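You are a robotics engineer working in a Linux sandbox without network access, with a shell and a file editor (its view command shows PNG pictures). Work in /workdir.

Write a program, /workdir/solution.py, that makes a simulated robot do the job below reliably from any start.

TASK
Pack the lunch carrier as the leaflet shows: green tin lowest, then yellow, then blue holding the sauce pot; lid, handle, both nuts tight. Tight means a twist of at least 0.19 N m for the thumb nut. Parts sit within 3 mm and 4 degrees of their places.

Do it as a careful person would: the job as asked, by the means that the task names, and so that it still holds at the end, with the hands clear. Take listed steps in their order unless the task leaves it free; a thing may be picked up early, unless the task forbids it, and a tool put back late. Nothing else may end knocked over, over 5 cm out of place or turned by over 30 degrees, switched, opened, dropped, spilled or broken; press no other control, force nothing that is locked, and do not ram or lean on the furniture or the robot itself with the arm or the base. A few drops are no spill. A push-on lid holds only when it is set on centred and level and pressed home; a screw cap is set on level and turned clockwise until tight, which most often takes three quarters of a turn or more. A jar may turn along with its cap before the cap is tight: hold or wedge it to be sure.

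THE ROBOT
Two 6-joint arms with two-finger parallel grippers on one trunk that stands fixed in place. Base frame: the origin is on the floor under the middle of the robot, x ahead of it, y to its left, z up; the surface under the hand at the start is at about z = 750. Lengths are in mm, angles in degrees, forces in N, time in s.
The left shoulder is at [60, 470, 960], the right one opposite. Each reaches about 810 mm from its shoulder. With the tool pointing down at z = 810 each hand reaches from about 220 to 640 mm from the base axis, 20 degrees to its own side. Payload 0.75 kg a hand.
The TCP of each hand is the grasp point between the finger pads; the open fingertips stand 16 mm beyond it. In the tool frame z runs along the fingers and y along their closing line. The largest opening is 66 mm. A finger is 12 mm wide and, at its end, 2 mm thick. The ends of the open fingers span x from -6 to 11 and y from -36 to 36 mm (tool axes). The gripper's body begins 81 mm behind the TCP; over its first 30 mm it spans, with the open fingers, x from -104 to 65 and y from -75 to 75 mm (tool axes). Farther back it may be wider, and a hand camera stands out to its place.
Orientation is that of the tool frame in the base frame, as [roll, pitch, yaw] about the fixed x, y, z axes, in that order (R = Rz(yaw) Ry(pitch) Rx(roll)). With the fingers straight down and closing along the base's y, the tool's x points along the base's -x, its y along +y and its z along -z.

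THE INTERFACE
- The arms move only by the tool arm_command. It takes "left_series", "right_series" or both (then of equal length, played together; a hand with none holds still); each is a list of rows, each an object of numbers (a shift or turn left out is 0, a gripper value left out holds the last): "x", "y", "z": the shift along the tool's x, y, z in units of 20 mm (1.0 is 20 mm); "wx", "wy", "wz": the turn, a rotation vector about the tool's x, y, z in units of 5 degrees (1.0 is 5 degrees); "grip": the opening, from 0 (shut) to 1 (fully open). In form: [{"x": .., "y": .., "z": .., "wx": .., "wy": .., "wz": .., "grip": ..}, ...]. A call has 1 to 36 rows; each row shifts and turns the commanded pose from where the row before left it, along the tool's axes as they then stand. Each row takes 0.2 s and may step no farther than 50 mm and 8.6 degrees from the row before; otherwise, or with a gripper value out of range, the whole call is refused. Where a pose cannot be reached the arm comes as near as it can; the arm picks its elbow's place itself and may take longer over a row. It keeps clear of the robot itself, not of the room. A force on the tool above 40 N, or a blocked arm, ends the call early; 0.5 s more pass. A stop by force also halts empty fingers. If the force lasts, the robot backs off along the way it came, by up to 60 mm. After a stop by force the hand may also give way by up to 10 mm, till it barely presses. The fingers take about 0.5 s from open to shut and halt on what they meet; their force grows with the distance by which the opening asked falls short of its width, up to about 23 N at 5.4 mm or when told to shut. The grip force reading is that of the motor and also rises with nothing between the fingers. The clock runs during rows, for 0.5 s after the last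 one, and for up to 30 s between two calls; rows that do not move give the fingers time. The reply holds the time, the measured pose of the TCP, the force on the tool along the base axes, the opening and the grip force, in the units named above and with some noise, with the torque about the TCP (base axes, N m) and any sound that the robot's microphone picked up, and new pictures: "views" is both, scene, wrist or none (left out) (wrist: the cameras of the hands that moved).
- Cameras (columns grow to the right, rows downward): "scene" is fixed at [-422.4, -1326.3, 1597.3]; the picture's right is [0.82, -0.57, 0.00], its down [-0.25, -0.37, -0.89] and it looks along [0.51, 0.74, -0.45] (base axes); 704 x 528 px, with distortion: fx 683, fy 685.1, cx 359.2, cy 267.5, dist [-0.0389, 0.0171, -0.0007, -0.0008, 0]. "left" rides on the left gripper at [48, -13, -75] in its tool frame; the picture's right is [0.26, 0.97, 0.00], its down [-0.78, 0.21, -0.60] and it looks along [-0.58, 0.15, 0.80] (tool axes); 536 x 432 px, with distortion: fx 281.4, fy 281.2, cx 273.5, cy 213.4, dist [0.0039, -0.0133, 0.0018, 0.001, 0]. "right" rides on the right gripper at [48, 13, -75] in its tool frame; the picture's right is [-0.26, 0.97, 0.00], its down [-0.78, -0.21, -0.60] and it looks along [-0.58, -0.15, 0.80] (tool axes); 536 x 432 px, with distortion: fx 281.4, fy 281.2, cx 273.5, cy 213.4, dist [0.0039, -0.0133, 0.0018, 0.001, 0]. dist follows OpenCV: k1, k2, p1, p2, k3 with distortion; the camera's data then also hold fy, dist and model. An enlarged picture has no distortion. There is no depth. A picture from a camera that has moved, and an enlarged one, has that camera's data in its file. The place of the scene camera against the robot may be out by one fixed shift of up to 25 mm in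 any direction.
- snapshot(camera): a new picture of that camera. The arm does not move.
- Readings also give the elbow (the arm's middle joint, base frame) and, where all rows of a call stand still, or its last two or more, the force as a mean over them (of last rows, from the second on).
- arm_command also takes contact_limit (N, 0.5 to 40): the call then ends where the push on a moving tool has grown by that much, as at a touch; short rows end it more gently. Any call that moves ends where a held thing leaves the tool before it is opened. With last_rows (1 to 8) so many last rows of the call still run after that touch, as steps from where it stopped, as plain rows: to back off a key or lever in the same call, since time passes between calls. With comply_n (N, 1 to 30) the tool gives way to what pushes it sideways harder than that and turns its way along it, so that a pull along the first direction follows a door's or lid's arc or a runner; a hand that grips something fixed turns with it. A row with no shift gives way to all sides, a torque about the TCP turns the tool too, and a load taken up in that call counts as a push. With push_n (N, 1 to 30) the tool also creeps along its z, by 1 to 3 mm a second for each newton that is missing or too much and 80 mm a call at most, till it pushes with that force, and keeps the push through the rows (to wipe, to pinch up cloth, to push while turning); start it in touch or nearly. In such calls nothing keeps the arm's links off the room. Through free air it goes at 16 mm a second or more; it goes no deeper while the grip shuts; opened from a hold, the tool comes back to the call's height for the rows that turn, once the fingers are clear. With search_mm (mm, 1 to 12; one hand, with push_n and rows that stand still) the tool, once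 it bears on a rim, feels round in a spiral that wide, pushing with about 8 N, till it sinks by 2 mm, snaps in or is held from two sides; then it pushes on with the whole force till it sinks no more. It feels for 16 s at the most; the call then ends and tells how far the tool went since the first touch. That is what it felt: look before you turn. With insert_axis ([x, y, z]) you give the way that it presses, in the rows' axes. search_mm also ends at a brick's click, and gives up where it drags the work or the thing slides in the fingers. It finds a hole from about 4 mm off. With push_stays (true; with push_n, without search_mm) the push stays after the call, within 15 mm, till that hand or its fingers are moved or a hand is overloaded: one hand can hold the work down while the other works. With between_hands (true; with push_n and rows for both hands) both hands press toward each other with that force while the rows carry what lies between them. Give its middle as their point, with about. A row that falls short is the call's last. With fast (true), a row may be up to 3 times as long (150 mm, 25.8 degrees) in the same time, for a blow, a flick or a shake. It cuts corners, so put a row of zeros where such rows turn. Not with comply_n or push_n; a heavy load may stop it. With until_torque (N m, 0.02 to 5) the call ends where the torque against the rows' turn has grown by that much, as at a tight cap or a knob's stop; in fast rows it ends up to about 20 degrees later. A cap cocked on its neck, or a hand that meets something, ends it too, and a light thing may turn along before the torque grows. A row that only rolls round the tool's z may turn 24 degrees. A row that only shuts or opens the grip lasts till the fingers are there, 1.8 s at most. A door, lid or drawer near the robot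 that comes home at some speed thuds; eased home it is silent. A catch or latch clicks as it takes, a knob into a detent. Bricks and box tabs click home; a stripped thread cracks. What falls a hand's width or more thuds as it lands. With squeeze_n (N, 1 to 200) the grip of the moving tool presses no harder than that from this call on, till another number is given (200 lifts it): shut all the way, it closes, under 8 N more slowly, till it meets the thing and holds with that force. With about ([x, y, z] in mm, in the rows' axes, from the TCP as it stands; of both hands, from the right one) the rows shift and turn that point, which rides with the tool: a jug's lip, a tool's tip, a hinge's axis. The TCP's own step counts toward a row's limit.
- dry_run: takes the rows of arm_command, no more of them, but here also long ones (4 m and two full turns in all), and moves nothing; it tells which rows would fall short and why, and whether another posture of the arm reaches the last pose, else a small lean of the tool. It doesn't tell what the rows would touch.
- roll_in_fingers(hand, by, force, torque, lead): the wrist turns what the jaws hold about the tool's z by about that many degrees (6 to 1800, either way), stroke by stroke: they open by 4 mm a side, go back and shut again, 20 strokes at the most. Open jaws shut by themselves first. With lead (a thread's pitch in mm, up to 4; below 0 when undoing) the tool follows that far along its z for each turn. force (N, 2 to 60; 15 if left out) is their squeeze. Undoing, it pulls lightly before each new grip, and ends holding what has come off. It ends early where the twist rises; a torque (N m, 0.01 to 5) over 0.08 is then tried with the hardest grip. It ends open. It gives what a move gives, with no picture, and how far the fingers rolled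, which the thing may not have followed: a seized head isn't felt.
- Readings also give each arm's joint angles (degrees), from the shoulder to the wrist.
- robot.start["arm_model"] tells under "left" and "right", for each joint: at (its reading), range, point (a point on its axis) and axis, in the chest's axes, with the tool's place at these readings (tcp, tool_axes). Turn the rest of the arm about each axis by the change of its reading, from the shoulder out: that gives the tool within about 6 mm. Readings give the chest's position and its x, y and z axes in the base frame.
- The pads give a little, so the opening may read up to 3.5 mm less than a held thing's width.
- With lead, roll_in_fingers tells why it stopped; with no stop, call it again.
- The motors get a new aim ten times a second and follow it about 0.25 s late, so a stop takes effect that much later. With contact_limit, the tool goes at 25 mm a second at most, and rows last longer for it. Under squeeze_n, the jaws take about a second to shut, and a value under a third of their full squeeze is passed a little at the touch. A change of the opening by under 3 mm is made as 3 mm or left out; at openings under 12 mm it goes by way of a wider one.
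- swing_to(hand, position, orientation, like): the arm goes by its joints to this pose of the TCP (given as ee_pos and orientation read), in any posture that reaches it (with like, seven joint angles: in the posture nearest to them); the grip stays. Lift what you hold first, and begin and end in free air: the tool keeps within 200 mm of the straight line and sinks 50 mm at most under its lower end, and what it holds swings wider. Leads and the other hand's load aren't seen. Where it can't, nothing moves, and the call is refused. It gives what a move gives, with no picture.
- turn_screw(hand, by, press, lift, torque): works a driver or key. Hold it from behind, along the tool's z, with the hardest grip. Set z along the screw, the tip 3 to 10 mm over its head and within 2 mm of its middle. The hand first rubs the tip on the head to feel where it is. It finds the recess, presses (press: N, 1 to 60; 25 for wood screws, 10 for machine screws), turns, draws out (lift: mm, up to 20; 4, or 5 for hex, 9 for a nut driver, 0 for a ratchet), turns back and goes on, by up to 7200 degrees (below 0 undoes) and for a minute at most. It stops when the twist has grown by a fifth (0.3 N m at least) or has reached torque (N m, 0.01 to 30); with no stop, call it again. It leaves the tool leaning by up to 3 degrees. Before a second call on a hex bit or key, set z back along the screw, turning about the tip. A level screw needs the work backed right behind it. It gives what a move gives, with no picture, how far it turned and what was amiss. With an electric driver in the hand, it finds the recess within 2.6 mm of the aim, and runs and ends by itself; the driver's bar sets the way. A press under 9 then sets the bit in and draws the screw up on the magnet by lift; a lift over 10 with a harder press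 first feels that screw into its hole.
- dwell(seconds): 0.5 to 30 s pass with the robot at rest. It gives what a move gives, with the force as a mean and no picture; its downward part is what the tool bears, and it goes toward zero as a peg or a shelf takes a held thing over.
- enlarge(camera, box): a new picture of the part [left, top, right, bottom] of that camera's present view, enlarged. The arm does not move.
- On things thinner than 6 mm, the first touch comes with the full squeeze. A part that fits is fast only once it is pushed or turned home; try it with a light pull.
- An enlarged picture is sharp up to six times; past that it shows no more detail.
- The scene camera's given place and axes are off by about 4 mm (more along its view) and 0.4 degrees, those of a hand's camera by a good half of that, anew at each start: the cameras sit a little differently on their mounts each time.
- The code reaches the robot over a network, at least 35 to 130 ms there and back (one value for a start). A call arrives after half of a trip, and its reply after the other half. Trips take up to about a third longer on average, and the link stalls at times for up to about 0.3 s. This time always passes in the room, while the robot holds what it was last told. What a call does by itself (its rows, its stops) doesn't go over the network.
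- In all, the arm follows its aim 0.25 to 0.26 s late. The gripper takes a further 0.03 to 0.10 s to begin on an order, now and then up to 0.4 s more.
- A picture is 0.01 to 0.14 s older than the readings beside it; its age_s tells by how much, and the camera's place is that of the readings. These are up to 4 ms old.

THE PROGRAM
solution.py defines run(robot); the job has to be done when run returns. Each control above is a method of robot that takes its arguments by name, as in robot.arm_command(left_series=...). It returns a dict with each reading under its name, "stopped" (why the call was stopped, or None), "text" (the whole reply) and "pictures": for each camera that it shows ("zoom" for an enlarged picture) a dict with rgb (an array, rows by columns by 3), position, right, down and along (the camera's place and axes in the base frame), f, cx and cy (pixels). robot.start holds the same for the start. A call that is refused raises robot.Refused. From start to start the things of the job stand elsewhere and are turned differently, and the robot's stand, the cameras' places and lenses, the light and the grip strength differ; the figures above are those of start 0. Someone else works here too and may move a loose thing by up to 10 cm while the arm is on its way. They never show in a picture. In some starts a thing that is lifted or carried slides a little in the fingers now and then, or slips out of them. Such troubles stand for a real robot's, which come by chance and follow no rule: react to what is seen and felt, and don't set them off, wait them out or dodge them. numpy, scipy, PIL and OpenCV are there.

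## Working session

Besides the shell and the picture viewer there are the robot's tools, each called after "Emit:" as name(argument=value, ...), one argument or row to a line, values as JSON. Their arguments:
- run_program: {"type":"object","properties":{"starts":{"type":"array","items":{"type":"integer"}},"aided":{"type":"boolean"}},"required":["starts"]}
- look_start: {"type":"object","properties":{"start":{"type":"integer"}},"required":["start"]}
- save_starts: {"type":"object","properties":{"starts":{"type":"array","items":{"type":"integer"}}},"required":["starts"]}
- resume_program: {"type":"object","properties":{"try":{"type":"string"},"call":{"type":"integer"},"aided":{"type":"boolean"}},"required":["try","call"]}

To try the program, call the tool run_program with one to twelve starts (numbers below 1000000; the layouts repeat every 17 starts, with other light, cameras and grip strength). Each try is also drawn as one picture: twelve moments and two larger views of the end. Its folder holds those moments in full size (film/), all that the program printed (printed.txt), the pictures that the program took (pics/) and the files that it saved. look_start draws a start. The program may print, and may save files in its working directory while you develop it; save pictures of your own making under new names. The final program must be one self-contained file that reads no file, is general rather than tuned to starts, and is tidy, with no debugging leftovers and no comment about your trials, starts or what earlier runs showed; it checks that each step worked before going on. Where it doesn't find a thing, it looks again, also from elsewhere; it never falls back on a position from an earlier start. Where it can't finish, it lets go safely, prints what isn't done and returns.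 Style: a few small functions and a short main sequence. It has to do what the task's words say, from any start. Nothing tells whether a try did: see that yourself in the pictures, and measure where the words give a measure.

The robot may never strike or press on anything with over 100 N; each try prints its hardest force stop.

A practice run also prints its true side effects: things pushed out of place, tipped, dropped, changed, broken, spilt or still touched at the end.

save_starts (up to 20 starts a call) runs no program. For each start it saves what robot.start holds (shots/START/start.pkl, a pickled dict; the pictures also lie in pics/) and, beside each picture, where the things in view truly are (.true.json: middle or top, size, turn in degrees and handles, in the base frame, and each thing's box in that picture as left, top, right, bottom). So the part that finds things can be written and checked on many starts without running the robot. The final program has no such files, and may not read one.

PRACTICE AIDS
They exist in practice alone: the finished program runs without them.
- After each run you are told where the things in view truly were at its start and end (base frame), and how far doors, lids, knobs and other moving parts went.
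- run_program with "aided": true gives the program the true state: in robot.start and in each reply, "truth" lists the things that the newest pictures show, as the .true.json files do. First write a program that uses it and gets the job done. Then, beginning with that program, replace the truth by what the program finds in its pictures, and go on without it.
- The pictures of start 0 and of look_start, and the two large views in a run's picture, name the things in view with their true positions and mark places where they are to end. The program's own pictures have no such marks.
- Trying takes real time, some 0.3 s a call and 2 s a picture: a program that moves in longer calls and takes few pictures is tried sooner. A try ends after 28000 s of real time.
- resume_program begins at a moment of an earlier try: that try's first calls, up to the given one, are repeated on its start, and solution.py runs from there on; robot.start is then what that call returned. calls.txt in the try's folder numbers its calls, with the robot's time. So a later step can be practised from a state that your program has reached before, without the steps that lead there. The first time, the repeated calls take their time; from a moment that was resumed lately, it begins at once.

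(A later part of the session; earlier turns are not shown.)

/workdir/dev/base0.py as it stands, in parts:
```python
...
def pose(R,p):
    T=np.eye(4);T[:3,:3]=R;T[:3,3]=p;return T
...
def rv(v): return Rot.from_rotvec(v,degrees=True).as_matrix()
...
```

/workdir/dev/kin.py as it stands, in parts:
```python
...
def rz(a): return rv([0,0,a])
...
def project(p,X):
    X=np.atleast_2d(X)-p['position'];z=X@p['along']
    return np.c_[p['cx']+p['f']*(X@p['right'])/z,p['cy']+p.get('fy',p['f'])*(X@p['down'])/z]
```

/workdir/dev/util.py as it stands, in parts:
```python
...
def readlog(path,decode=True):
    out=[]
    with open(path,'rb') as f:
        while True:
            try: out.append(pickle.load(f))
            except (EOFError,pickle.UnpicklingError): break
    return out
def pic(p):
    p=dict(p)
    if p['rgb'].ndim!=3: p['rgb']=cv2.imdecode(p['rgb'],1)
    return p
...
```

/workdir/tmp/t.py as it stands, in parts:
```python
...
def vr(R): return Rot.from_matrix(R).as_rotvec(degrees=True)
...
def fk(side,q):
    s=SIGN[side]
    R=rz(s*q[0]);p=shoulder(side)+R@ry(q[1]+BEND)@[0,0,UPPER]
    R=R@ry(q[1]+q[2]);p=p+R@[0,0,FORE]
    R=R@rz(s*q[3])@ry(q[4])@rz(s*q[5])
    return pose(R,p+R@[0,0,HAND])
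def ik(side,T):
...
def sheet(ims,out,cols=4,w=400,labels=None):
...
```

Emit:
run_program(
  starts=[1],
)

```text
start 1: the program ran to its end; ended at 344 s after 291 calls; force stops 0; side effects: none; picture: runs/006_start1/film.png
truly, at the start (base frame, mm): carrier frame middle [524.0, -36.0, 839.0], turned -91.0 degrees; green food tin middle [532.0, 148.0, 779.0], turned -91.0 degrees; yellow food tin middle [441.0, -220.0, 779.0], turned -91.0 degrees; blue food tin middle [478.0, 376.0, 779.0], turned -18.0 degrees; red sauce pot middle [440.0, 192.0, 769.0], turned 41.0 degrees; carrier lid middle [482.0, -414.0, 768.0], turned 27.0 degrees; carrier handle middle [414.0, -30.0, 781.0], turned -91.0 degrees; thumb nut middle [526.0, -188.0, 765.0], turned -109.0 degrees; thumb nut middle [374.0, -116.0, 762.0], turned -153.0 degrees; long bamboo board middle [489.0, -36.0, 754.0], turned -91.0 degrees; lunch leaflet middle [713.0, -35.0, 874.0], turned -90.0 degrees; rice crumb middle [662.0, -226.0, 753.0], turned -90.0 degrees
truly, at the end (base frame, mm): carrier frame middle [524.0, -36.0, 839.0], turned -91.0 degrees; green food tin middle [532.0, 148.0, 779.0], turned -91.0 degrees; yellow food tin middle [441.0, -220.0, 779.0], turned -91.0 degrees; blue food tin middle [478.0, 376.0, 779.0], turned -18.0 degrees; red sauce pot middle [440.0, 192.0, 769.0], turned 41.0 degrees; carrier lid middle [482.0, -414.0, 768.0], turned 27.0 degrees; carrier handle middle [414.0, -30.0, 781.0], turned -91.0 degrees; thumb nut middle [526.0, -188.0, 765.0], turned -109.0 degrees; thumb nut middle [374.0, -116.0, 762.0], turned -153.0 degrees; long bamboo board middle [489.0, -36.0, 754.0], turned -91.0 degrees; lunch leaflet middle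 [713.0, -35.0, 874.0], turned -90.0 degrees; rice crumb middle [662.0, -226.0, 753.0], turned -90.0 degrees; rice crumb middle [690.0, -202.0, 753.0], turned -20.0 degrees; rice crumb middle [722.0, -214.0, 753.0], turned -170.0 degrees; dirty spoon middle [830.0, -311.0, 766.0], turned 1.0 degrees
```

```bash
cd /workdir && cat >> dev/util.py <<'E'
def lines(ys,size=(300,660),lim=None,title=''):
    cols=[(0,0,0),(220,0,0),(0,0,220),(0,160,0),(200,0,200),(0,170,170),(200,140,0)]
    ys=[np.asarray(y,float) for y in ys];lo,hi=lim or (min(np.nanmin(y) for y in ys),max(np.nanmax(y) for y in ys));im=np.full(size+(3,),255,np.uint8)
    f=lambda i,b,n:(int(10+i/max(n-1,1)*(size[1]-20)),int(np.clip(size[0]-10-(b-lo)/(hi-lo+1e-9)*(size[0]-20),-1e4,1e4)))
    cv2.line(im,f(0,0,2),f(1,0,2),(200,200,200))
    for y,c in zip(ys,cols):
        P=np.array([f(i,b,len(y)) for i,b in enumerate(y)]);cv2.polylines(im,[P],False,c)
        for p in P: cv2.circle(im,tuple(int(v) for v in p),2,c,-1)
    cv2.putText(im,'%s %.2f..%.2f'%(title,lo,hi),(3,12),0,.4,(0,0,0));return im
E
cat dev/base0.py dev/kin.py dev/util.py > tmp/t.py; cat >> tmp/t.py <<'E'
def jac(side,q):
    T=fk(side,q);J=[]
    for j in range(6):
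        d=np.zeros(6);d[j]=.01;U=fk(side,q+d);J.append(np.r_[(U[:3,3]-T[:3,3])/1000/np.radians(.01),vr(U[:3,:3]@T[:3,:3].T)/.01])
    return np.array(J).T
out=pickle.load(open('/workdir/runs/006_start1/fric.pkl','rb'))
ims=[]
for j in (0,1,2,4,3):
    o=[x for x in out if x[0]==j]
    c=np.array([x[1] for x in o]);q=np.array([ik('right',x[2]) for x in o]);tau=np.array([-jac('right',x[1]).T@np.r_[x[4],x[5]] for x in o])
    sc=np.ptp(c[:,j])/np.ptp(tau[:,j])/2
    ims.append(lines([c[:,j]-c[0,j],q[:,j]-c[0,j],tau[:,j]*sc]+[q[:,k]-q[0,k] for k in (0,1,2,4) if k!=j],title='j%d tau %.2f %.2f'%(j,tau[:,j].min(),tau[:,j].max())))
sheet(ims,'/workdir/tmp/m.png',2,660)
E
python3 tmp/t.py
```

```text
(no output)
```

View /workdir/tmp/m.png

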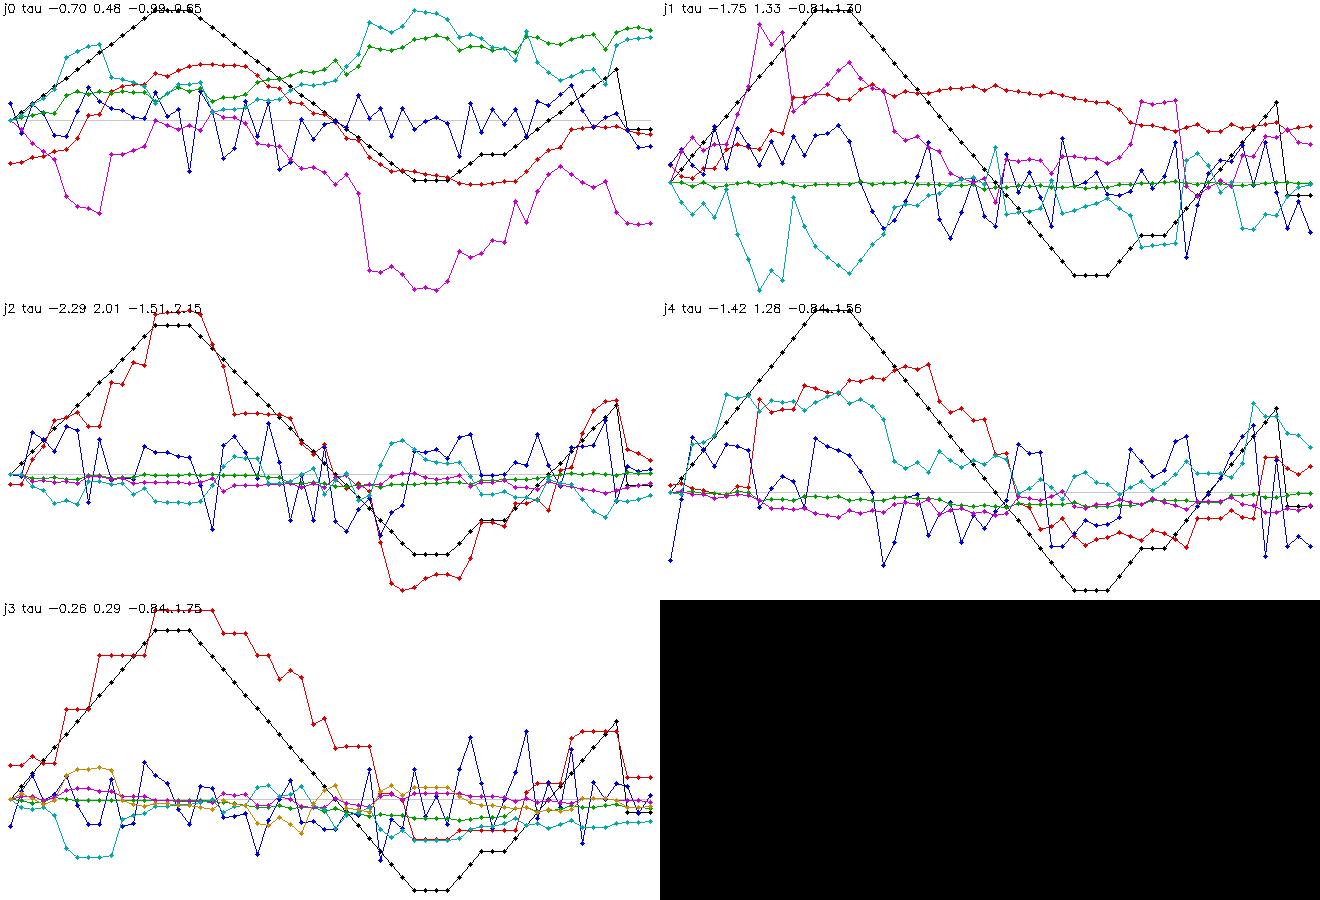

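```bash
cd /workdir && sed -i 's/^UPPER=.*/UPPER=305.85;BEND=11.23;FORE=300.;HAND=199.7/' dev/kin.py && cat > dev/vis0.py <<'E'
from scipy.spatial import ConvexHull
def inv(T): return np.linalg.inv(T)
def apply(T,P): return np.asarray(P)@T[:3,:3].T+T[:3,3]
def unit(v): return v/np.linalg.norm(v,axis=-1,keepdims=True)
def ring(r,z,x=0,n=48):
    a=np.arange(n)*2*np.pi/n
    return np.c_[x+r*np.cos(a),r*np.sin(a),np.full(n,float(z))]
def hull(P): return np.unique(ConvexHull(P).equations.round(5),axis=0)
class Shape:
    def __init__(s): s.solids=[];s.tubes=[];s.P=np.zeros((0,3));s.D=np.zeros((0,3));s.dark=np.zeros(0)
    def edge(s,P,D,dark=0):
        s.P=np.r_[s.P,P];s.D=np.r_[s.D,D];s.dark=np.r_[s.dark,np.full(len(P),dark)];return s
    def circle(s,r,z,x=0,dark=0,n=None):
        P=ring(r,z,x,n or (72 if r>30 else 36 if r>7 else 16))
        return s.edge(P,np.c_[-P[:,1],P[:,0]-x,0*P[:,0]]/r,dark)
    def line(s,a,b,dark=0,n=None):
        a=np.array(a,float);b=np.array(b,float);n=n or max(1,int(np.linalg.norm(b-a)/4))
        return s.edge(a+np.outer((np.arange(n)+.5)/n,b-a),np.tile(unit(b-a),(n,1)),dark)
    def drum(s,r,z0,z1,x=0,n=None):
        s.solids.append(hull(np.r_[ring(r,z0,x),ring(r,z1,x)]));s.tubes.append((x,r,z0,z1,n or max(1,int((z1-z0)/4))));return s
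    def block(s,poly,z0,z1,skip=(),ns=None):
        lo=np.c_[poly,np.full(len(poly),z0)];hi=np.c_[poly,np.full(len(poly),z1)]
        s.solids.append(hull(np.r_[lo,hi]))
        for i in range(len(poly)):
            if i not in skip:
                s.line(lo[i-1],lo[i],n=ns and ns[i]).line(hi[i-1],hi[i],n=ns and ns[i])
            s.line(lo[i],hi[i],n=2)
        return s
    def outline(s,eye):
        P,D=[s.P],[s.D]
        for x,r,z0,z1,n in s.tubes:
            d=np.hypot(eye[0]-x,eye[1])
            for sg in (1,-1):
                a=np.arctan2(eye[1],eye[0]-x)+sg*np.arccos(min(1,r/d))
                k=1 if d>r*1.2 else .5
                P.append(np.c_[np.full(n,x+k*r*np.cos(a)),np.full(n,k*r*np.sin(a)),z0+(np.arange(n)+.5)/n*(z1-z0)]);D.append(np.tile([0,0,1.],(n,1)))
        P=np.concatenate(P);return P,np.concatenate(D),np.r_[s.dark,np.zeros(len(P)-len(s.dark))]
def hidden(P,eye,solids,grow=-.25):
    out=np.zeros(len(P),bool)
    for E in solids:
        a=P@E[:,:3].T+E[:,3]-grow;b=E[:,:3]@eye+E[:,3]-grow
        t=a/(a-b+1e-12)
        t0=np.where((a>0)&(b<=0),t,0).max(1);t1=np.where((a<=0)&(b>0),t,1).min(1)
        out|=(t0<t1)&~((a>0)&(b>0)).any(1)
    return out
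def lug(x0,x1,w,c,sg): return sg*np.array([[x0,-w],[x1-c,-w],[x1,c-w],[x1,w-c],[x1-c,w],[x0,w]],float)
PAR={'tin':dict(ri=48.5,zb=41,rw=52,zf=3,w=11,c=5,x1=79,z0=28,z1=38,hx=67,hr=4.2),
 'lid':dict(zd0=3,zd1=7,x0=50,w=11,c=5,x1=79,z0=3,hx=67,hr=4.2),
 'handle':dict(w=10,z1=8,hx=67,hr=4.2,px=30,pr=6),
 'frame':dict(z1=6,w=11,x1=78,hx=67,r=3,top=161,zt=6),
 'nut':dict(z0=4,hr=3.2,rc=8),'pot':dict(r=17,z0=17)}
def make(kind,**k):
    p=type('P',(),{**PAR[kind],**k});s=Shape();NS=[4,5,1,2,1,5]
    if kind=='tin':
        s.drum(p.rw,p.zf,43,n=9).circle(52,43).circle(p.ri,43).circle(52,p.zb).circle(p.rw,p.zf)
        for g in (1,-1): s.block(lug(50,p.x1,p.w,p.c,g),p.z0,p.z1,skip=(0,),ns=NS).circle(p.hr,p.z1,g*p.hx)
    if kind=='lid':
        s.drum(52,p.zd0,p.zd1,n=1).circle(52,p.zd0).circle(52,p.zd1)
        for g in (1,-1): s.block(lug(p.x0,p.x1,p.w,p.c,g),p.z0,20,ns=NS).circle(p.hr,20,g*p.hx)
    if kind=='handle':
        s.block(np.array([[-79,-p.w],[79,-p.w],[79,p.w],[-79,p.w]]),0,p.z1,ns=[5,36,5,36])
        s.solids.append(hull([[x,y,z] for x in (-36,36) for y in (-6,6) for z in (30,46)]))
        for g in (1,-1): s.circle(p.hr,p.z1,g*p.hx).drum(p.pr,p.z1,30,g*p.px,n=5)
    if kind=='frame':
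        s.drum(56,0,p.z1,n=1).circle(56,0).circle(56,p.z1)
        for g in (1,-1): s.block(g*np.array([[54,-p.w],[p.x1,-p.w],[p.x1,p.w],[54,p.w]]),0,p.zt,skip=(0,),ns=[5]*4).drum(p.r,6,p.top,g*p.hx,n=38).circle(2,p.top+1,g*p.hx,n=8)
    if kind=='nut': s.drum(13,p.z0,14,n=4).circle(13,14).circle(13,p.z0).circle(p.hr,14).drum(p.rc,0,p.z0,n=2).circle(p.rc,0,n=24)
    if kind=='pot': s.drum(18,p.z0,23,n=3).circle(18,23).circle(18,p.z0).drum(p.r,0,p.z0,n=6).circle(p.r,0)
    return s
class View:
    def __init__(s,p):
        s.rgb=p['rgb'];s.f=p['f'];s.c=np.array([p['cx'],p['cy']]);s.T=pose(Rot.from_matrix(np.c_[p['right'],p['down'],p['along']]).as_matrix(),p['position']);s.cache={}
    def project(s,P):
        Q=apply(inv(s.T),P);return s.c+s.f*Q[...,:2]/Q[...,2:]
    def grad(s,blur):
        if blur not in s.cache:
            im=cv2.GaussianBlur(np.sqrt(s.rgb.astype(np.float32)+8)*16,(0,0),blur)
            s.cache[blur]=[cv2.Sobel(im,-1,a,1-a,scale=blur/3.2) for a in (1,0)]
        return s.cache[blur]
def sample(im,U): return cv2.remap(im,U[...,0].astype(np.float32),U[...,1].astype(np.float32),cv2.INTER_LINEAR)
def visible(v,sh,T):
    eye=apply(inv(T),v.T[:3,3]);P,D,dark=sh.outline(eye)
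    U=v.project(apply(T,P));t=v.project(apply(T,P+D*.1))-U
    ok=~hidden(P,eye,sh.solids)&(U>3).all(1)&(U<np.array(v.rgb.shape[1::-1])-4).all(1)
    t=unit(t);return np.nonzero(ok)[0],P[ok],U[ok],np.c_[-t[ok,1],t[ok,0]]
def shift_search(v,U,N,reach,blur):
    gx,gy=v.grad(blur)
    a=(gx*gx-gy*gy).sum(2);b=(2*gx*gy).sum(2);m=np.hypot(a,b)+15**2
    a=np.pad(a/m,reach);b=np.pad(b/m,reach);S=0
    for (x,y),n in zip(np.round(U).astype(int),N):
        S=S+a[y:y+2*reach+1,x:x+2*reach+1]*(n[0]**2-n[1]**2)+b[y:y+2*reach+1,x:x+2*reach+1]*(2*n[0]*n[1])
    y,x=np.unravel_index(S.argmax(),S.shape);return S.max()/len(U),np.array([x,y])-reach
def match(v,U,N,reach,blur):
    gx,gy=v.grad(blur);s=np.arange(-reach-1,reach+1.01,.5)
    Q=U[:,None]+s[:,None]*N[:,None];X=sample(gx,Q);Y=sample(gy,Q);nx=N[:,None,:1];ny=N[:,None,1:]
    g=np.linalg.norm(X*nx+Y*ny,axis=2);side=np.linalg.norm(Y*nx-X*ny,axis=2)
    m=g[:,1:-1];peak=(m>=g[:,:-2])&(m>g[:,2:])&(m>7)&(m>1.8*side[:,1:-1])
    k=(peak*m/(m+25)*np.exp(-(s[1:-1]/reach*1.5)**2)).argmax(1);i=np.arange(len(U))
    l,c,r=g[i,k],g[i,k+1],g[i,k+2]
    return s[k+1]+.25*(l-r)/np.minimum(l-2*c+r,-1e-6)*peak[i,k],peak[i,k]*c/(c+25)
def nudge(T,x): return T@pose(rv(x[3:]),x[:3])
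def refine(v,sh,T,reaches=(10,8,6,4,3,3,2,2),prior=(30,8)):
    T0=T
    for reach in reaches:
        idx,P,U,N=visible(v,sh,T);d,w=match(v,U,N,reach,1.0 if reach<5 else 1.6)
        J=np.stack([((v.project(apply(nudge(T,e*.01),P))-U)*N).sum(1)/.01 for e in np.eye(6)],1)
        E=inv(T)@T0;x0=np.r_[E[:3,3],vr(E[:3,:3])];L=np.diag(1/np.repeat(prior,3)**2.);x=np.zeros(6)
        for k in range(5):
            W=w/(1+((d-J@x)/(reach*(.6 if k<2 else .3)))**2)**2/(reach/2)**2
            x=np.linalg.solve(J.T*W@J+L,J.T*W@d+L@x0)
        T=nudge(T,x)
    r=d-J@x
    return T,np.mean((w>0)&(abs(r)<1)),(idx,U+d[:,None]*N,N,w)
def find(v,sh,T,reach=60,yaws=(-6,-3,0,3,6)):
    best=[]
    for y in yaws:
      for sc in (.97,1,1.03):
        Ty=nudge(T,np.array([0,0,0,0,0,y]));Ty[:3,3]=v.T[:3,3]+(Ty[:3,3]-v.T[:3,3])*sc
        idx,P,U,N=visible(v,sh,Ty);s,d=shift_search(v,U[::2],N[::2],reach,2.5);best.append((s,d,Ty,U.mean(0)))
    s,d,T,u=max(best,key=lambda b:b[0])
    a=unit(np.r_[u-v.c,v.f]);b=unit(np.r_[u+d-v.c,v.f])
    T=v.T@pose(rv(np.degrees(np.cross(a,b))),[0,0,0])@inv(v.T)@T
    return refine(v,sh,T)
def draw(v,sh,T,im=None,k=2):
    im=cv2.resize(v.rgb,None,fx=k,fy=k,interpolation=cv2.INTER_CUBIC) if im is None else im
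    idx,P,U,N=visible(v,sh,T);d,w=match(v,U,N,2,1.0)
    for u,n,dd,ww in zip(U,N,d,w):
        t=np.array([n[1],-n[0]])*1.5;f=lambda p:tuple(int(x) for x in ((p+.5)*k-.5)*16)
        cv2.line(im,f(u-t),f(u+t),(0,255,255) if ww>0 and abs(dd)<1 else (255,0,255),1,cv2.LINE_AA,4)
    return im
KIND={'food tin':'tin','lid':'lid','handle':'handle','frame':'frame','nut':'nut','pot':'pot'}
def kind_of(name): return next((v for k,v in KIND.items() if name.endswith(k)),None)
def true_pose(t): return pose(rz(t['yaw']),[*t['centre'][:2],t['foot_top_z'][0]])
E
cat dev/base0.py dev/kin.py dev/util.py dev/vis0.py > dev/all0.py; cat > tmp/t.py <<'E'
import sys; sys.path.insert(0,'/workdir/dev')
from all0 import *
import json
data=[];ims=[];lab=[]
for run in ('005_start1','005_start5','005_start8'):
    L=readlog(f'/workdir/runs/{run}/log.pkl');TAGS,st,mr,ml=pickle.load(open(f'/workdir/runs/{run}/tags.pkl','rb'))
    for n,name,kw,r in L:
        if name=='arm_command': last=r
        if n in TAGS:
            t=TAGS[n];k=kind_of(t['name']);v=View(pic(r['pictures']['zoom']));sh=make(k)
            try: T,s,m=find(v,sh,true_pose(t),reach=int(v.f*.12))
            except Exception as e: print(e);continue
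            side=kw['camera']
            data.append(dict(run=run,n=n,kind=k,t=t,p=r['pictures']['zoom'],T=T,s=s,side=side,q=np.delete(last[side+'_joint angles'],2),mount=mr if side=='right' else ml))
            if run=='005_start1': ims.append(draw(v,sh,T,k=1));lab.append('%d %.2f'%(n,s))
pickle.dump(data,open('/workdir/tmp/cal.pkl','wb'))
sheet(ims[::2],'/workdir/tmp/m.png',6,330,lab[::2])
print([(d['kind'],round(float(d['s']),2)) for d in data if d['s']<.4])
E
time python3 tmp/t.py
```

```text
[('tin', 0.37), ('tin', 0.4), ('tin', 0.3), ('frame', 0.13), ('frame', 0.19), ('lid', 0.2), ('lid', 0.24), ('lid', 0.25), ('lid', 0.25), ('tin', 0.18), ('tin', 0.12), ('tin', 0.4), ('tin', 0.3), ('tin', 0.3), ('tin', 0.26), ('tin', 0.36)]
real	0m40.285s
user	0m39.331s
sys	0m0.984s
```

View /workdir/tmp/m.png

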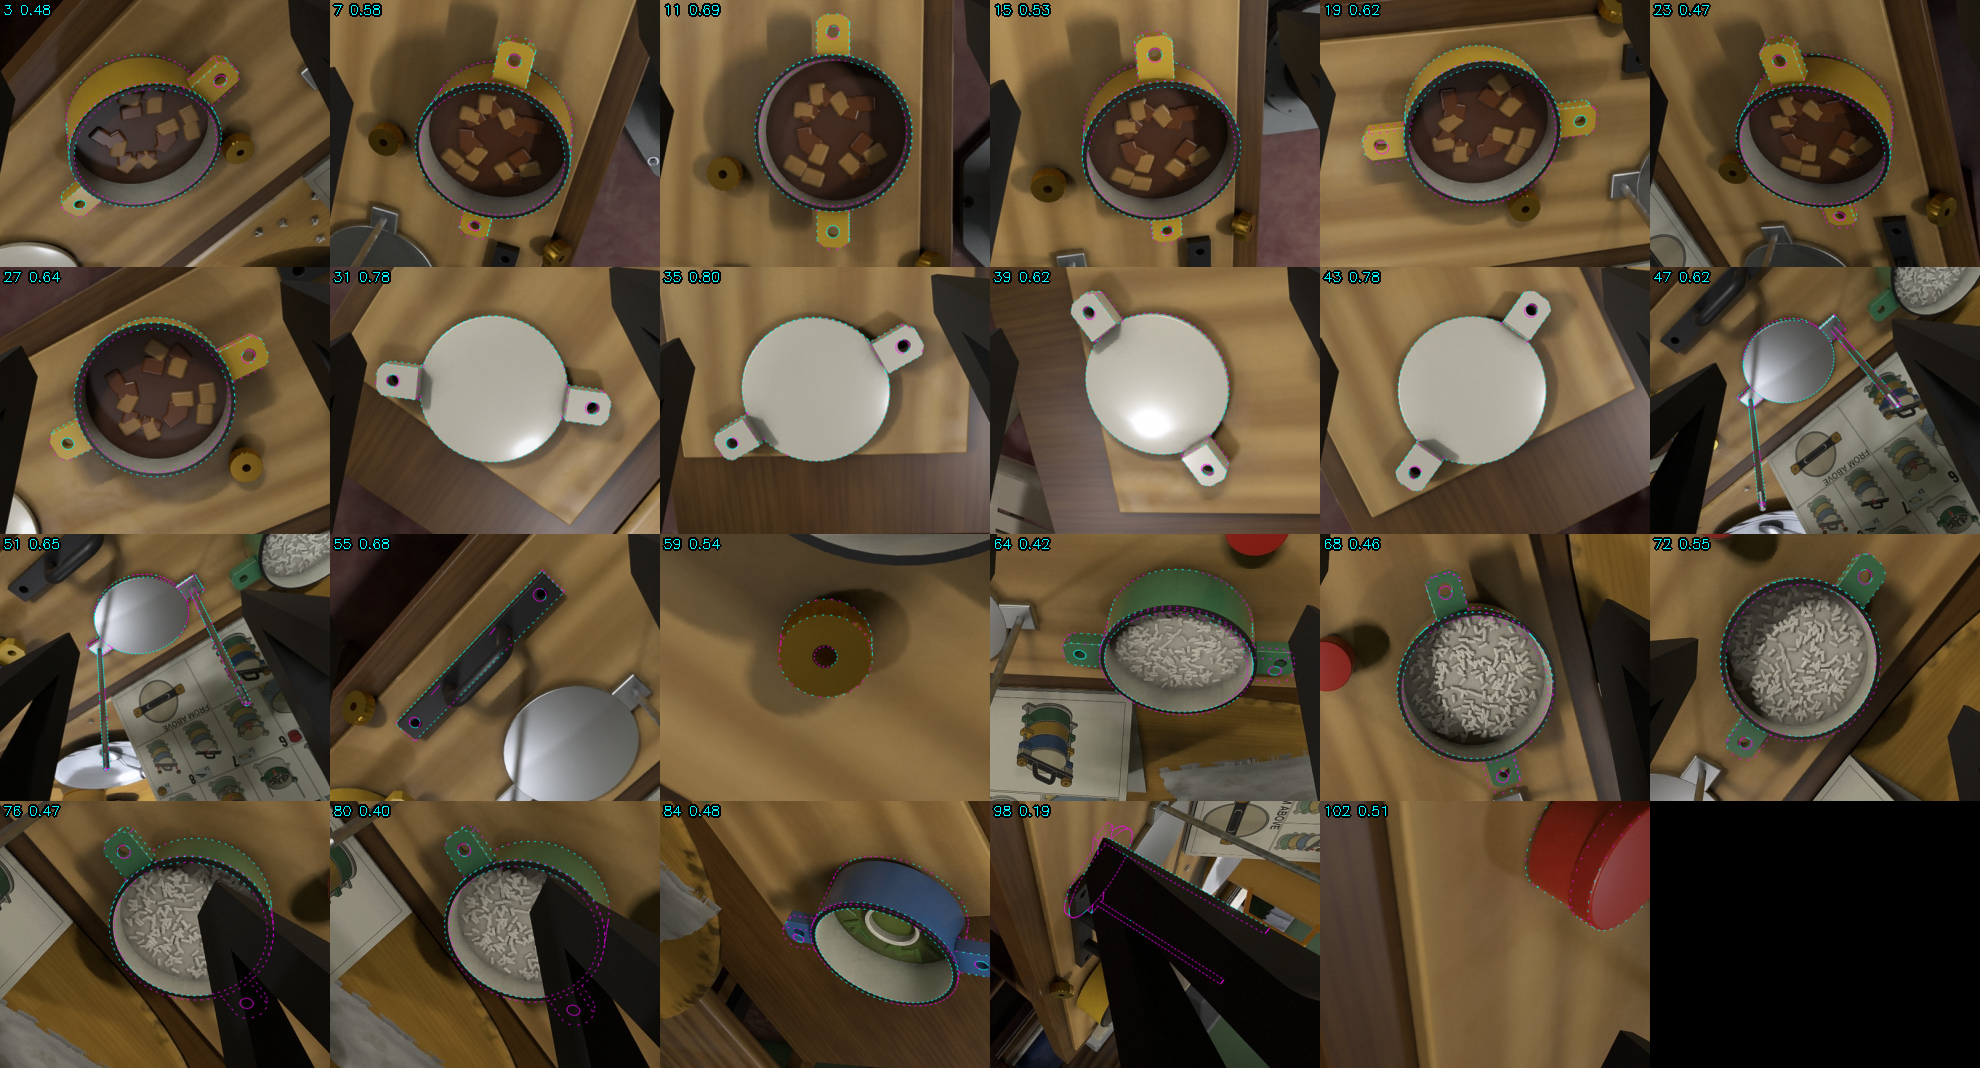

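```bash
cd /workdir && cat > dev/fitdims.py <<'E'
import sys; sys.path.insert(0,'/workdir/dev')
from all0 import *
import json
def filepic(f):
    p=json.load(open(f+'.json'));p={k:(np.array(v) if isinstance(v,list) else v) for k,v in p.items()};p['rgb']=cv2.imread(f+'.png')[...,::-1].copy();return p
data=pickle.load(open('/workdir/tmp/cal.pkl','rb'))
extra={'tin':[('002_start1/pics/005_zoom',441,-220,-91),('002_start1/pics/010_zoom',478,376,-18),('002_start1/pics/004_zoom',532,148,-91),('004_start1/pics/056_zoom',532,148,-91),('004_start1/pics/049_zoom',478,376,-18),('004_start1/pics/046_zoom',478,376,-18),('004_start1/pics/018_zoom',441,-220,-91)],
'lid':[('002_start1/pics/006_zoom',482,-414,27)],'handle':[('002_start1/pics/007_zoom',414,-30,-91),('004_start1/pics/028_zoom',414,-30,-91)],'frame':[('002_start1/pics/004_zoom',524,-36,-91),('004_start1/pics/041_zoom',524,-36,-91)],
'nut':[('002_start1/pics/009_zoom',526,-188,0)],'pot':[('002_start1/pics/011_zoom',440,192,0),('004_start1/pics/053_zoom',440,192,0)]}
def fit(kind,items,fixed=()):
    names=[n for n in PAR[kind] if n not in fixed]
    for reach in (6,5,4,4,3,3,2,2,2):
        H=np.eye(len(names))*.5;b=np.zeros(len(names));sh=make(kind);alt=[make(kind,**{n:PAR[kind][n]+.01}) for n in names];sc=[]
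        for it in items:
            v,T=it;T,s,_=refine(v,sh,T,(reach,));it[1]=T;sc.append(s)
            idx,P,U,N=visible(v,sh,T);d,w=match(v,U,N,reach,1.0);eye=apply(inv(T),v.T[:3,3])
            J=np.stack([((v.project(apply(nudge(T,e*.01),P))-U)*N).sum(1)/.01 for e in np.eye(6)],1)
            K=np.stack([((v.project(apply(T,a.outline(eye)[0][idx]))-U)*N).sum(1)/.01 for a in alt],1)
            W=w/(1+(d/(reach*.5))**2)**2;A=inv(J.T*W@J+np.eye(6)*.01);B=K.T*W@J
            H+=K.T*W@K-B@A@B.T;b+=K.T*W@d-B@A@(J.T*W@d)
        for n,x in zip(names,np.linalg.solve(H,b)): PAR[kind][n]+=x
    print(kind,len(items),np.round(np.mean(sc),2),{n:round(float(PAR[kind][n]),2) for n in names})
if __name__=='__main__':
  ims=[]
  for kind in sys.argv[1:]:
    if kind in('tin','lid','handle','frame'): PAR[kind]['hx']=68
    items=[]
    for f,x,y,yaw in extra[kind]:
        v=View(filepic('/workdir/runs/'+f));T,s,_=find(v,make(kind),pose(rz(yaw),[x,y,758]),reach=130);items.append([v,T])
    items+=[[View(pic(d['p'])),d['T']] for d in data if d['kind']==kind and d['s']>.42][:40]
    fit(kind,items)
    ims+=[draw(v,make(kind),T) for v,T in items[:1]]
  sheet(ims,'/workdir/tmp/m.png',3,640)
E
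time python3 dev/fitdims.py tin lid handle frame nut pot
```

```text
tin 47 0.8 {'ri': 49.54, 'zb': 42.92, 'rw': 51.54, 'zf': 5.33, 'w': 10.94, 'c': 4.45, 'x1': 78.53, 'z0': 27.15, 'z1': 36.58, 'hx': 67.68, 'hr': 4.13}
lid 9 0.91 {'zd0': 5.13, 'zd1': 8.7, 'x0': 51.18, 'w': 11.02, 'c': 4.45, 'x1': 79.11, 'z0': 5.94, 'hx': 68.18, 'hr': 4.04}
handle 4 0.82 {'w': 9.78, 'z1': 7.62, 'hx': 68.11, 'hr': 3.76, 'px': 29.6, 'pr': 5.89}
frame 6 0.76 {'z1': 5.22, 'w': 11.02, 'x1': 77.45, 'hx': 68.39, 'r': 3.01, 'top': 161.6, 'zt': 5.07}
nut 3 0.59 {'z0': 3.77, 'hr': 3.49, 'rc': 8.02}
pot 5 0.74 {'r': 16.47, 'z0': 16.35}
real	0m16.543s
user	0m15.704s
sys	0m1.040s
```

View /workdir/tmp/m.png

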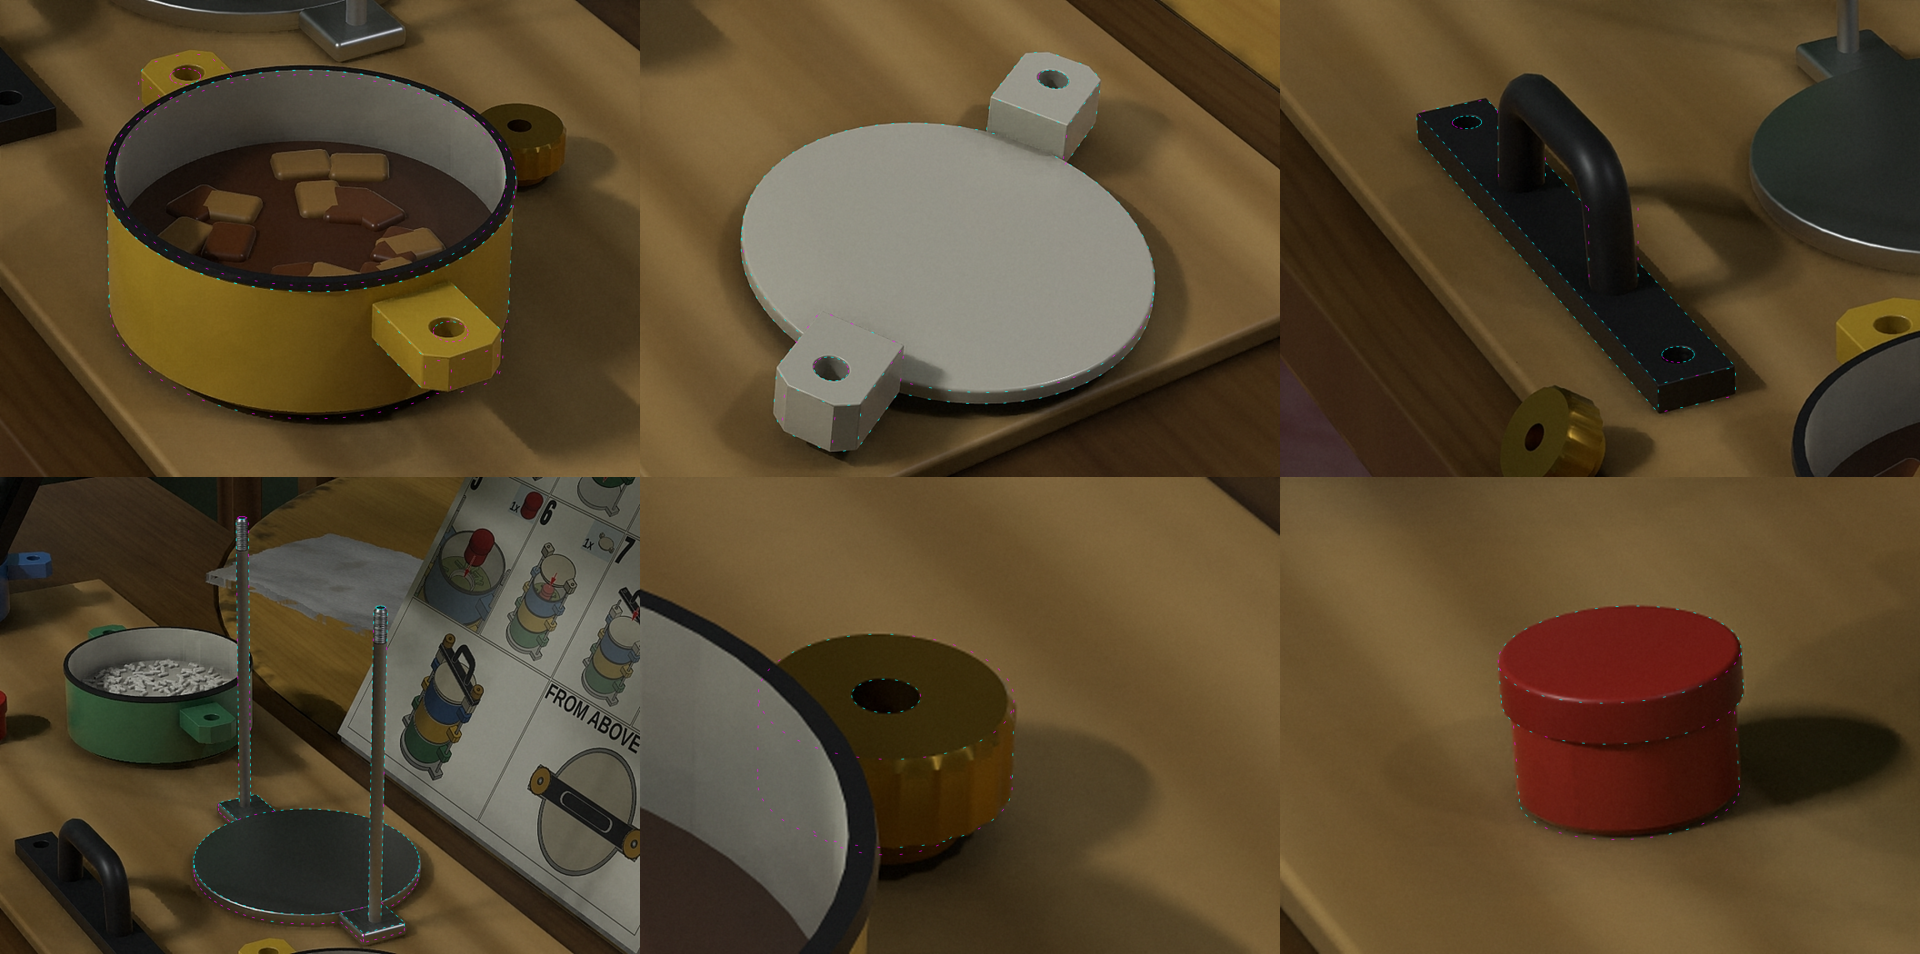

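```bash
cd /workdir && python3 - <<'E'
s=open('dev/vis0.py').read()
a=s.index('class Shape:');b=s.index('def hidden')
s=s[:a]+'''class Shape:
    def __init__(s): s.solids=[];s.P=np.zeros((0,3));s.D=np.zeros((0,3));s.r=np.zeros(0)
    def edge(s,P,D,thick=0):
        for r in ({thick,-thick} if np.isscalar(thick) and thick==0 else (thick,-thick) if np.isscalar(thick) else thick):
            s.P=np.r_[s.P,P];s.D=np.r_[s.D,D];s.r=np.r_[s.r,np.full(len(P),r)]
        return s
    def circle(s,r,z,x=0,thick=0,n=None):
        P=ring(r,z,x,n or (72 if r>30 else 36 if r>7 else 16))
        return s.edge(P,np.c_[-P[:,1],P[:,0]-x,0*P[:,0]]/r,thick)
    def line(s,a,b,thick=0,n=None):
        a=np.array(a,float);b=np.array(b,float);n=n or max(1,int(np.linalg.norm(b-a)/4))
        return s.edge(a+np.outer((np.arange(n)+.5)/n,b-a),np.tile(unit(b-a),(n,1)),thick)
    def drum(s,r,z0,z1,x=0,n=None):
        s.solids.append(hull(np.r_[ring(r,z0,x),ring(r,z1,x)]));return s.line((x,0,z0),(x,0,z1),r,n)
    def block(s,poly,z0,z1,skip=(),ns=None):
        lo=np.c_[poly,np.full(len(poly),z0)];hi=np.c_[poly,np.full(len(poly),z1)]
        s.solids.append(hull(np.r_[lo,hi]))
        for i in range(len(poly)):
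            if i not in skip:
                s.line(lo[i-1],lo[i],n=ns and ns[i]).line(hi[i-1],hi[i],n=ns and ns[i])
            s.line(lo[i],hi[i],n=2)
        return s
    def outline(s,eye):
        to=eye-s.P;to=to-s.D*(to*s.D).sum(1,keepdims=True);d=np.linalg.norm(to,axis=1,keepdims=True);to=to/d;r=s.r[:,None]
        c=np.minimum(abs(r)/d,1)
        return s.P+(abs(r)*c*to+r*np.sqrt(1-c*c)*np.cross(s.D,to))*(c<.85),s.D,s.r
'''+s[b:]
a=s.index('PAR={');b=s.index('class View')
s=s[:a]+'''PAR={'tin':dict(rc=51,rt=1.4,rw=51.8,zf=4,w=11,c=4.5,x1=79,z0=26,z1=35.5,hr=4.1),
 'lid':dict(R=52,zd0=5,zd1=8.7,x0=51,w=11,c=4.5,x1=79,z0=6,hr=4.1),
 'handle':dict(x1=79,w=10,z0=0.3,hr=3.8,px=29.6,pr=6,zl=40),
 'frame':dict(R=56,z1=5.2,w=11,x1=77.5,r=3,zt=5,z0=0),
 'nut':dict(z0=4,hr=3.5,rc=8,rt=12.7),'pot':dict(r=16.5,z0=16.3,rt=17.8,rb=16.3,zb=0.5)}
def make(kind,**k):
    p=type('P',(),{**PAR[kind],**k});s=Shape();NS=[4,5,1,2,1,5]
    if kind=='tin':
        s.drum(p.rw,p.zf,40,n=9).circle(p.rc,41.6,thick=p.rt).circle(p.rw,p.zf)
        for g in (1,-1): s.block(lug(50,p.x1,p.w,p.c,g),p.z0,p.z1,skip=(0,),ns=NS).circle(p.hr,p.z1,g*68)
    if kind=='lid':
        s.drum(p.R,p.zd0,p.zd1,n=1).circle(p.R,p.zd0).circle(p.R,p.zd1)
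        for g in (1,-1): s.block(lug(p.x0,p.x1,p.w,p.c,g),p.z0,20,ns=NS).circle(p.hr,20,g*68)
    if kind=='handle':
        s.block(np.array([[-p.x1,-p.w],[p.x1,-p.w],[p.x1,p.w],[-p.x1,p.w]]),p.z0,8,ns=[5,36,5,36])
        s.solids.append(hull([[x,y,z+p.zl] for x in (-32,32) for y,z,_ in ring(p.pr,0)]));s.line((-18,0,p.zl),(18,0,p.zl),p.pr)
        for g in (1,-1): s.circle(p.hr,8,g*68).drum(p.pr,8,30,g*p.px,n=5)
    if kind=='frame':
        s.drum(p.R,p.z0,p.z1,n=1).circle(p.R,p.z0).circle(p.R,p.z1)
        for g in (1,-1): s.block(g*np.array([[54,-p.w],[p.x1,-p.w],[p.x1,p.w],[54,p.w]]),p.z0,p.zt,skip=(0,),ns=[5]*4).drum(p.r,6,161,g*68,n=38).circle(2,162,g*68,n=8)
    if kind=='nut': s.drum(13,p.z0,13.5,n=4).circle(p.rt,14).circle(p.rt,p.z0).circle(p.hr,14).drum(p.rc,0,p.z0,n=2).circle(p.rc,0,n=24)
    if kind=='pot': s.drum(18,p.z0,22.5,n=3).circle(p.rt,23).circle(18,p.z0).drum(p.r,1,p.z0,n=6).circle(p.rb,p.zb)
    return s
'''+s[b:]
open('dev/vis0.py','w').write(s)
E
cat dev/base0.py dev/kin.py dev/util.py dev/vis0.py > dev/all0.py; sed -i "/PAR\[kind\]\['hx'\]=68/d" dev/fitdims.py; python3 tmp/t.py; python3 dev/fitdims.py tin lid handle frame nut pot
cat > tmp/c.py <<'E'
import sys; sys.path.insert(0,'/workdir/dev')
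from all0 import *
from scipy.optimize import least_squares
data=pickle.load(open('/workdir/tmp/cal.pkl','rb'))
for run in ('005_start1','005_start5','005_start8'):
  for side in ('right','left'):
    D=[d for d in data if d['run']==run and d['side']==side and d['s']>.6 and d['kind'] in('tin','lid','frame')]
    if len(D)<5: continue
    for d in D:
        v=View(pic(d['p']));d['C']=v.T;d['read']=v.T@inv(d['mount']);d['obj']=true_pose(d['t']);d['true']=d['obj']@inv(d['T'])@d['read'];d['meas']=inv(v.T)@d['T']
        q=ik(side,d['read']);d['q']=q if q is not None and abs(q-d['q']).max()<1 else d['q']
    E=np.array([np.r_[d['true'][:3,3]-d['read'][:3,3],vr(d['true'][:3,:3]@d['read'][:3,:3].T),(inv(d['read'])@d['true'])[:3,3],vr(d['read'][:3,:3].T@d['true'][:3,:3])] for d in D])
    print(run,side,len(D),'\n mean',E.mean(0),'\n std ',E.std(0))
    if run=='005_start1' and side=='right':
        for d,e in list(zip(D,E))[::2]: print('   ',d['q'].round(),e.round(1))
E
python3 tmp/c.py
```

```text
[('tin', 0.39), ('tin', 0.36), ('frame', 0.11), ('frame', 0.18), ('lid', 0.31), ('lid', 0.32), ('lid', 0.31), ('lid', 0.31), ('tin', 0.18), ('tin', 0.11), ('tin', 0.19), ('tin', 0.19), ('tin', 0.31)]
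tin 47 0.8 {'rc': 50.91, 'rt': 1.15, 'rw': 51.81, 'zf': 4.48, 'w': 10.97, 'c': 4.45, 'x1': 78.91, 'z0': 25.45, 'z1': 34.92, 'hr': 4.14}
lid 9 0.91 {'R': 51.87, 'zd0': 5.17, 'zd1': 8.73, 'x0': 51.04, 'w': 10.99, 'c': 4.44, 'x1': 78.9, 'z0': 5.98, 'hr': 4.03}
handle 4 0.83 {'x1': 78.93, 'w': 9.78, 'z0': 0.54, 'hr': 3.81, 'px': 28.7, 'pr': 5.86, 'zl': 37.93}
frame 6 0.73 {'R': 55.82, 'z1': 5.56, 'w': 10.91, 'x1': 77.35, 'r': 2.97, 'zt': 5.51, 'z0': 0.54}
nut 3 0.84 {'z0': 3.66, 'hr': 3.37, 'rc': 6.39, 'rt': 12.22}
pot 5 0.76 {'r': 16.7, 'z0': 16.3, 'rt': 17.89, 'rb': 15.93, 'zb': 0.09}
005_start1 right 25 
 mean [-1.2   4.41  2.53 -1.14 -1.86  0.91  0.92  3.28 -2.38  0.65 -0.65 -0.77] 
 std  [1.65 2.71 2.15 0.96 0.32 0.4  2.73 3.29 2.55 1.34 1.79 0.58]
    [ 51.   6. 103.   1.  60.  82.] [-1.3  9.1  5.3  0.5 -2.1  1.5  5.8  8.  -4.  -1.5 -1.2 -1.7]
    [ 21.   2. 104.  -8.  66. -90.] [-0.2  2.6  6.1 -2.  -1.9  1.4 -1.6 -1.6 -6.2  1.2  2.4 -1.5]
    [ 42.  25.  67. -25. 107. -62.] [ 1.9  2.2  4.  -0.  -1.4  1.1  0.6 -2.1 -4.4  1.7  0.4 -0.2]
    [ 20.  21.  81.  -3.  88. -78.] [-0.6  2.3  3.1 -2.  -1.9  1.2 -2.1  0.7 -3.2  1.7  2.4 -0.7]
    [ 31.   3. 101.  15.  83.  18.] [-0.2  5.8  2.6 -1.1 -1.6  0.7 -0.5  6.1 -1.5  1.6 -1.3 -0.7]
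    [ 22.  -9. 120.  -5.  62. -61.] [-1.2  2.7  5.5 -1.8 -1.7  1.3 -2.6  0.7 -5.7  1.9  1.4 -1.5]
    [32. 24. 77. 18. 91. 45.] [-1.1  5.2  0.3 -0.5 -2.   0.7  2.3  4.8  0.9  0.3 -2.  -0.8]
    [ 2. 25. 79. 23. 95. 42.] [-2.1  3.6 -1.7 -2.2 -1.9  0.4  2.6  1.1  3.5  0.6 -2.9 -0.3]
    [ 3. 22. 85. 25. 77. 78.] [-0.7  2.   0.  -2.  -2.   0.5  1.9 -0.4  0.9 -1.3 -2.2 -1.1]
    [ 20.  21.  82.  -1. 101.  19.] [-0.7  5.7  0.3 -1.6 -2.1  0.8  0.8  5.6 -0.9  1.7 -2.1  0.2]
    [ -5.   6. 104.  38.  61.  82.] [ 0.1  1.5  0.5 -2.5 -1.   0.3  1.5 -0.3  0.4 -1.  -2.1 -1.4]
    [52. 49. 30.  2. 90. 78.] [-4.6  7.6  5.   0.4 -2.2  1.1  7.3  5.8 -4.  -1.3 -1.5 -1.4]
    [48. 24. 66.  3. 87. 13.] [-4.3  9.   2.8 -0.2 -2.2 -0.1 -1.6 10.  -2.1  1.4 -1.7 -0.1]
005_start1 left 7 
 mean [ 0.05 -7.12  2.97  2.8  -3.25 -4.32 -0.23 -0.75 -3.62 -2.36  0.96  4.33] 
 std  [3.05 3.34 3.75 1.02 0.98 0.94 5.5  5.64 4.28 2.18 2.61 1.76]
005_start5 right 14 
 mean [ 1.7  -2.29  2.23 -0.74  1.45 -0.59  0.71  0.66 -1.88  0.82  0.65  0.91] 
 std  [0.92 2.06 1.34 0.63 0.5  0.5  2.13 3.02 1.36 0.91 1.03 0.28]
005_start5 left 10 
 mean [ 2.1   1.6   2.88  1.71  0.37  0.64  2.12  2.29 -2.64 -0.08  0.46 -0.8 ] 
 std  [4.07 2.24 1.47 0.59 0.83 0.16 2.15 3.47 2.37 0.9  1.61 0.51]
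005_start8 right 13 
 mean [-1.16 -2.21 -0.37 -0.62 -0.89 -2.56 -0.96  2.03  0.47 -0.13  0.58  2.79] 
 std  [2.37 4.19 0.98 1.16 1.14 0.12 3.77 2.88 1.64 0.69 1.29 0.32]
005_start8 left 13 
 mean [-0.13 -2.13  0.52 -1.99  0.92  4.29 -0.44 -3.77 -1.26  0.81  1.13 -4.53] 
 std  [2.93 3.43 1.51 1.14 0.53 0.45 2.03 2.45 1.15 1.15 1.03 0.45]
```

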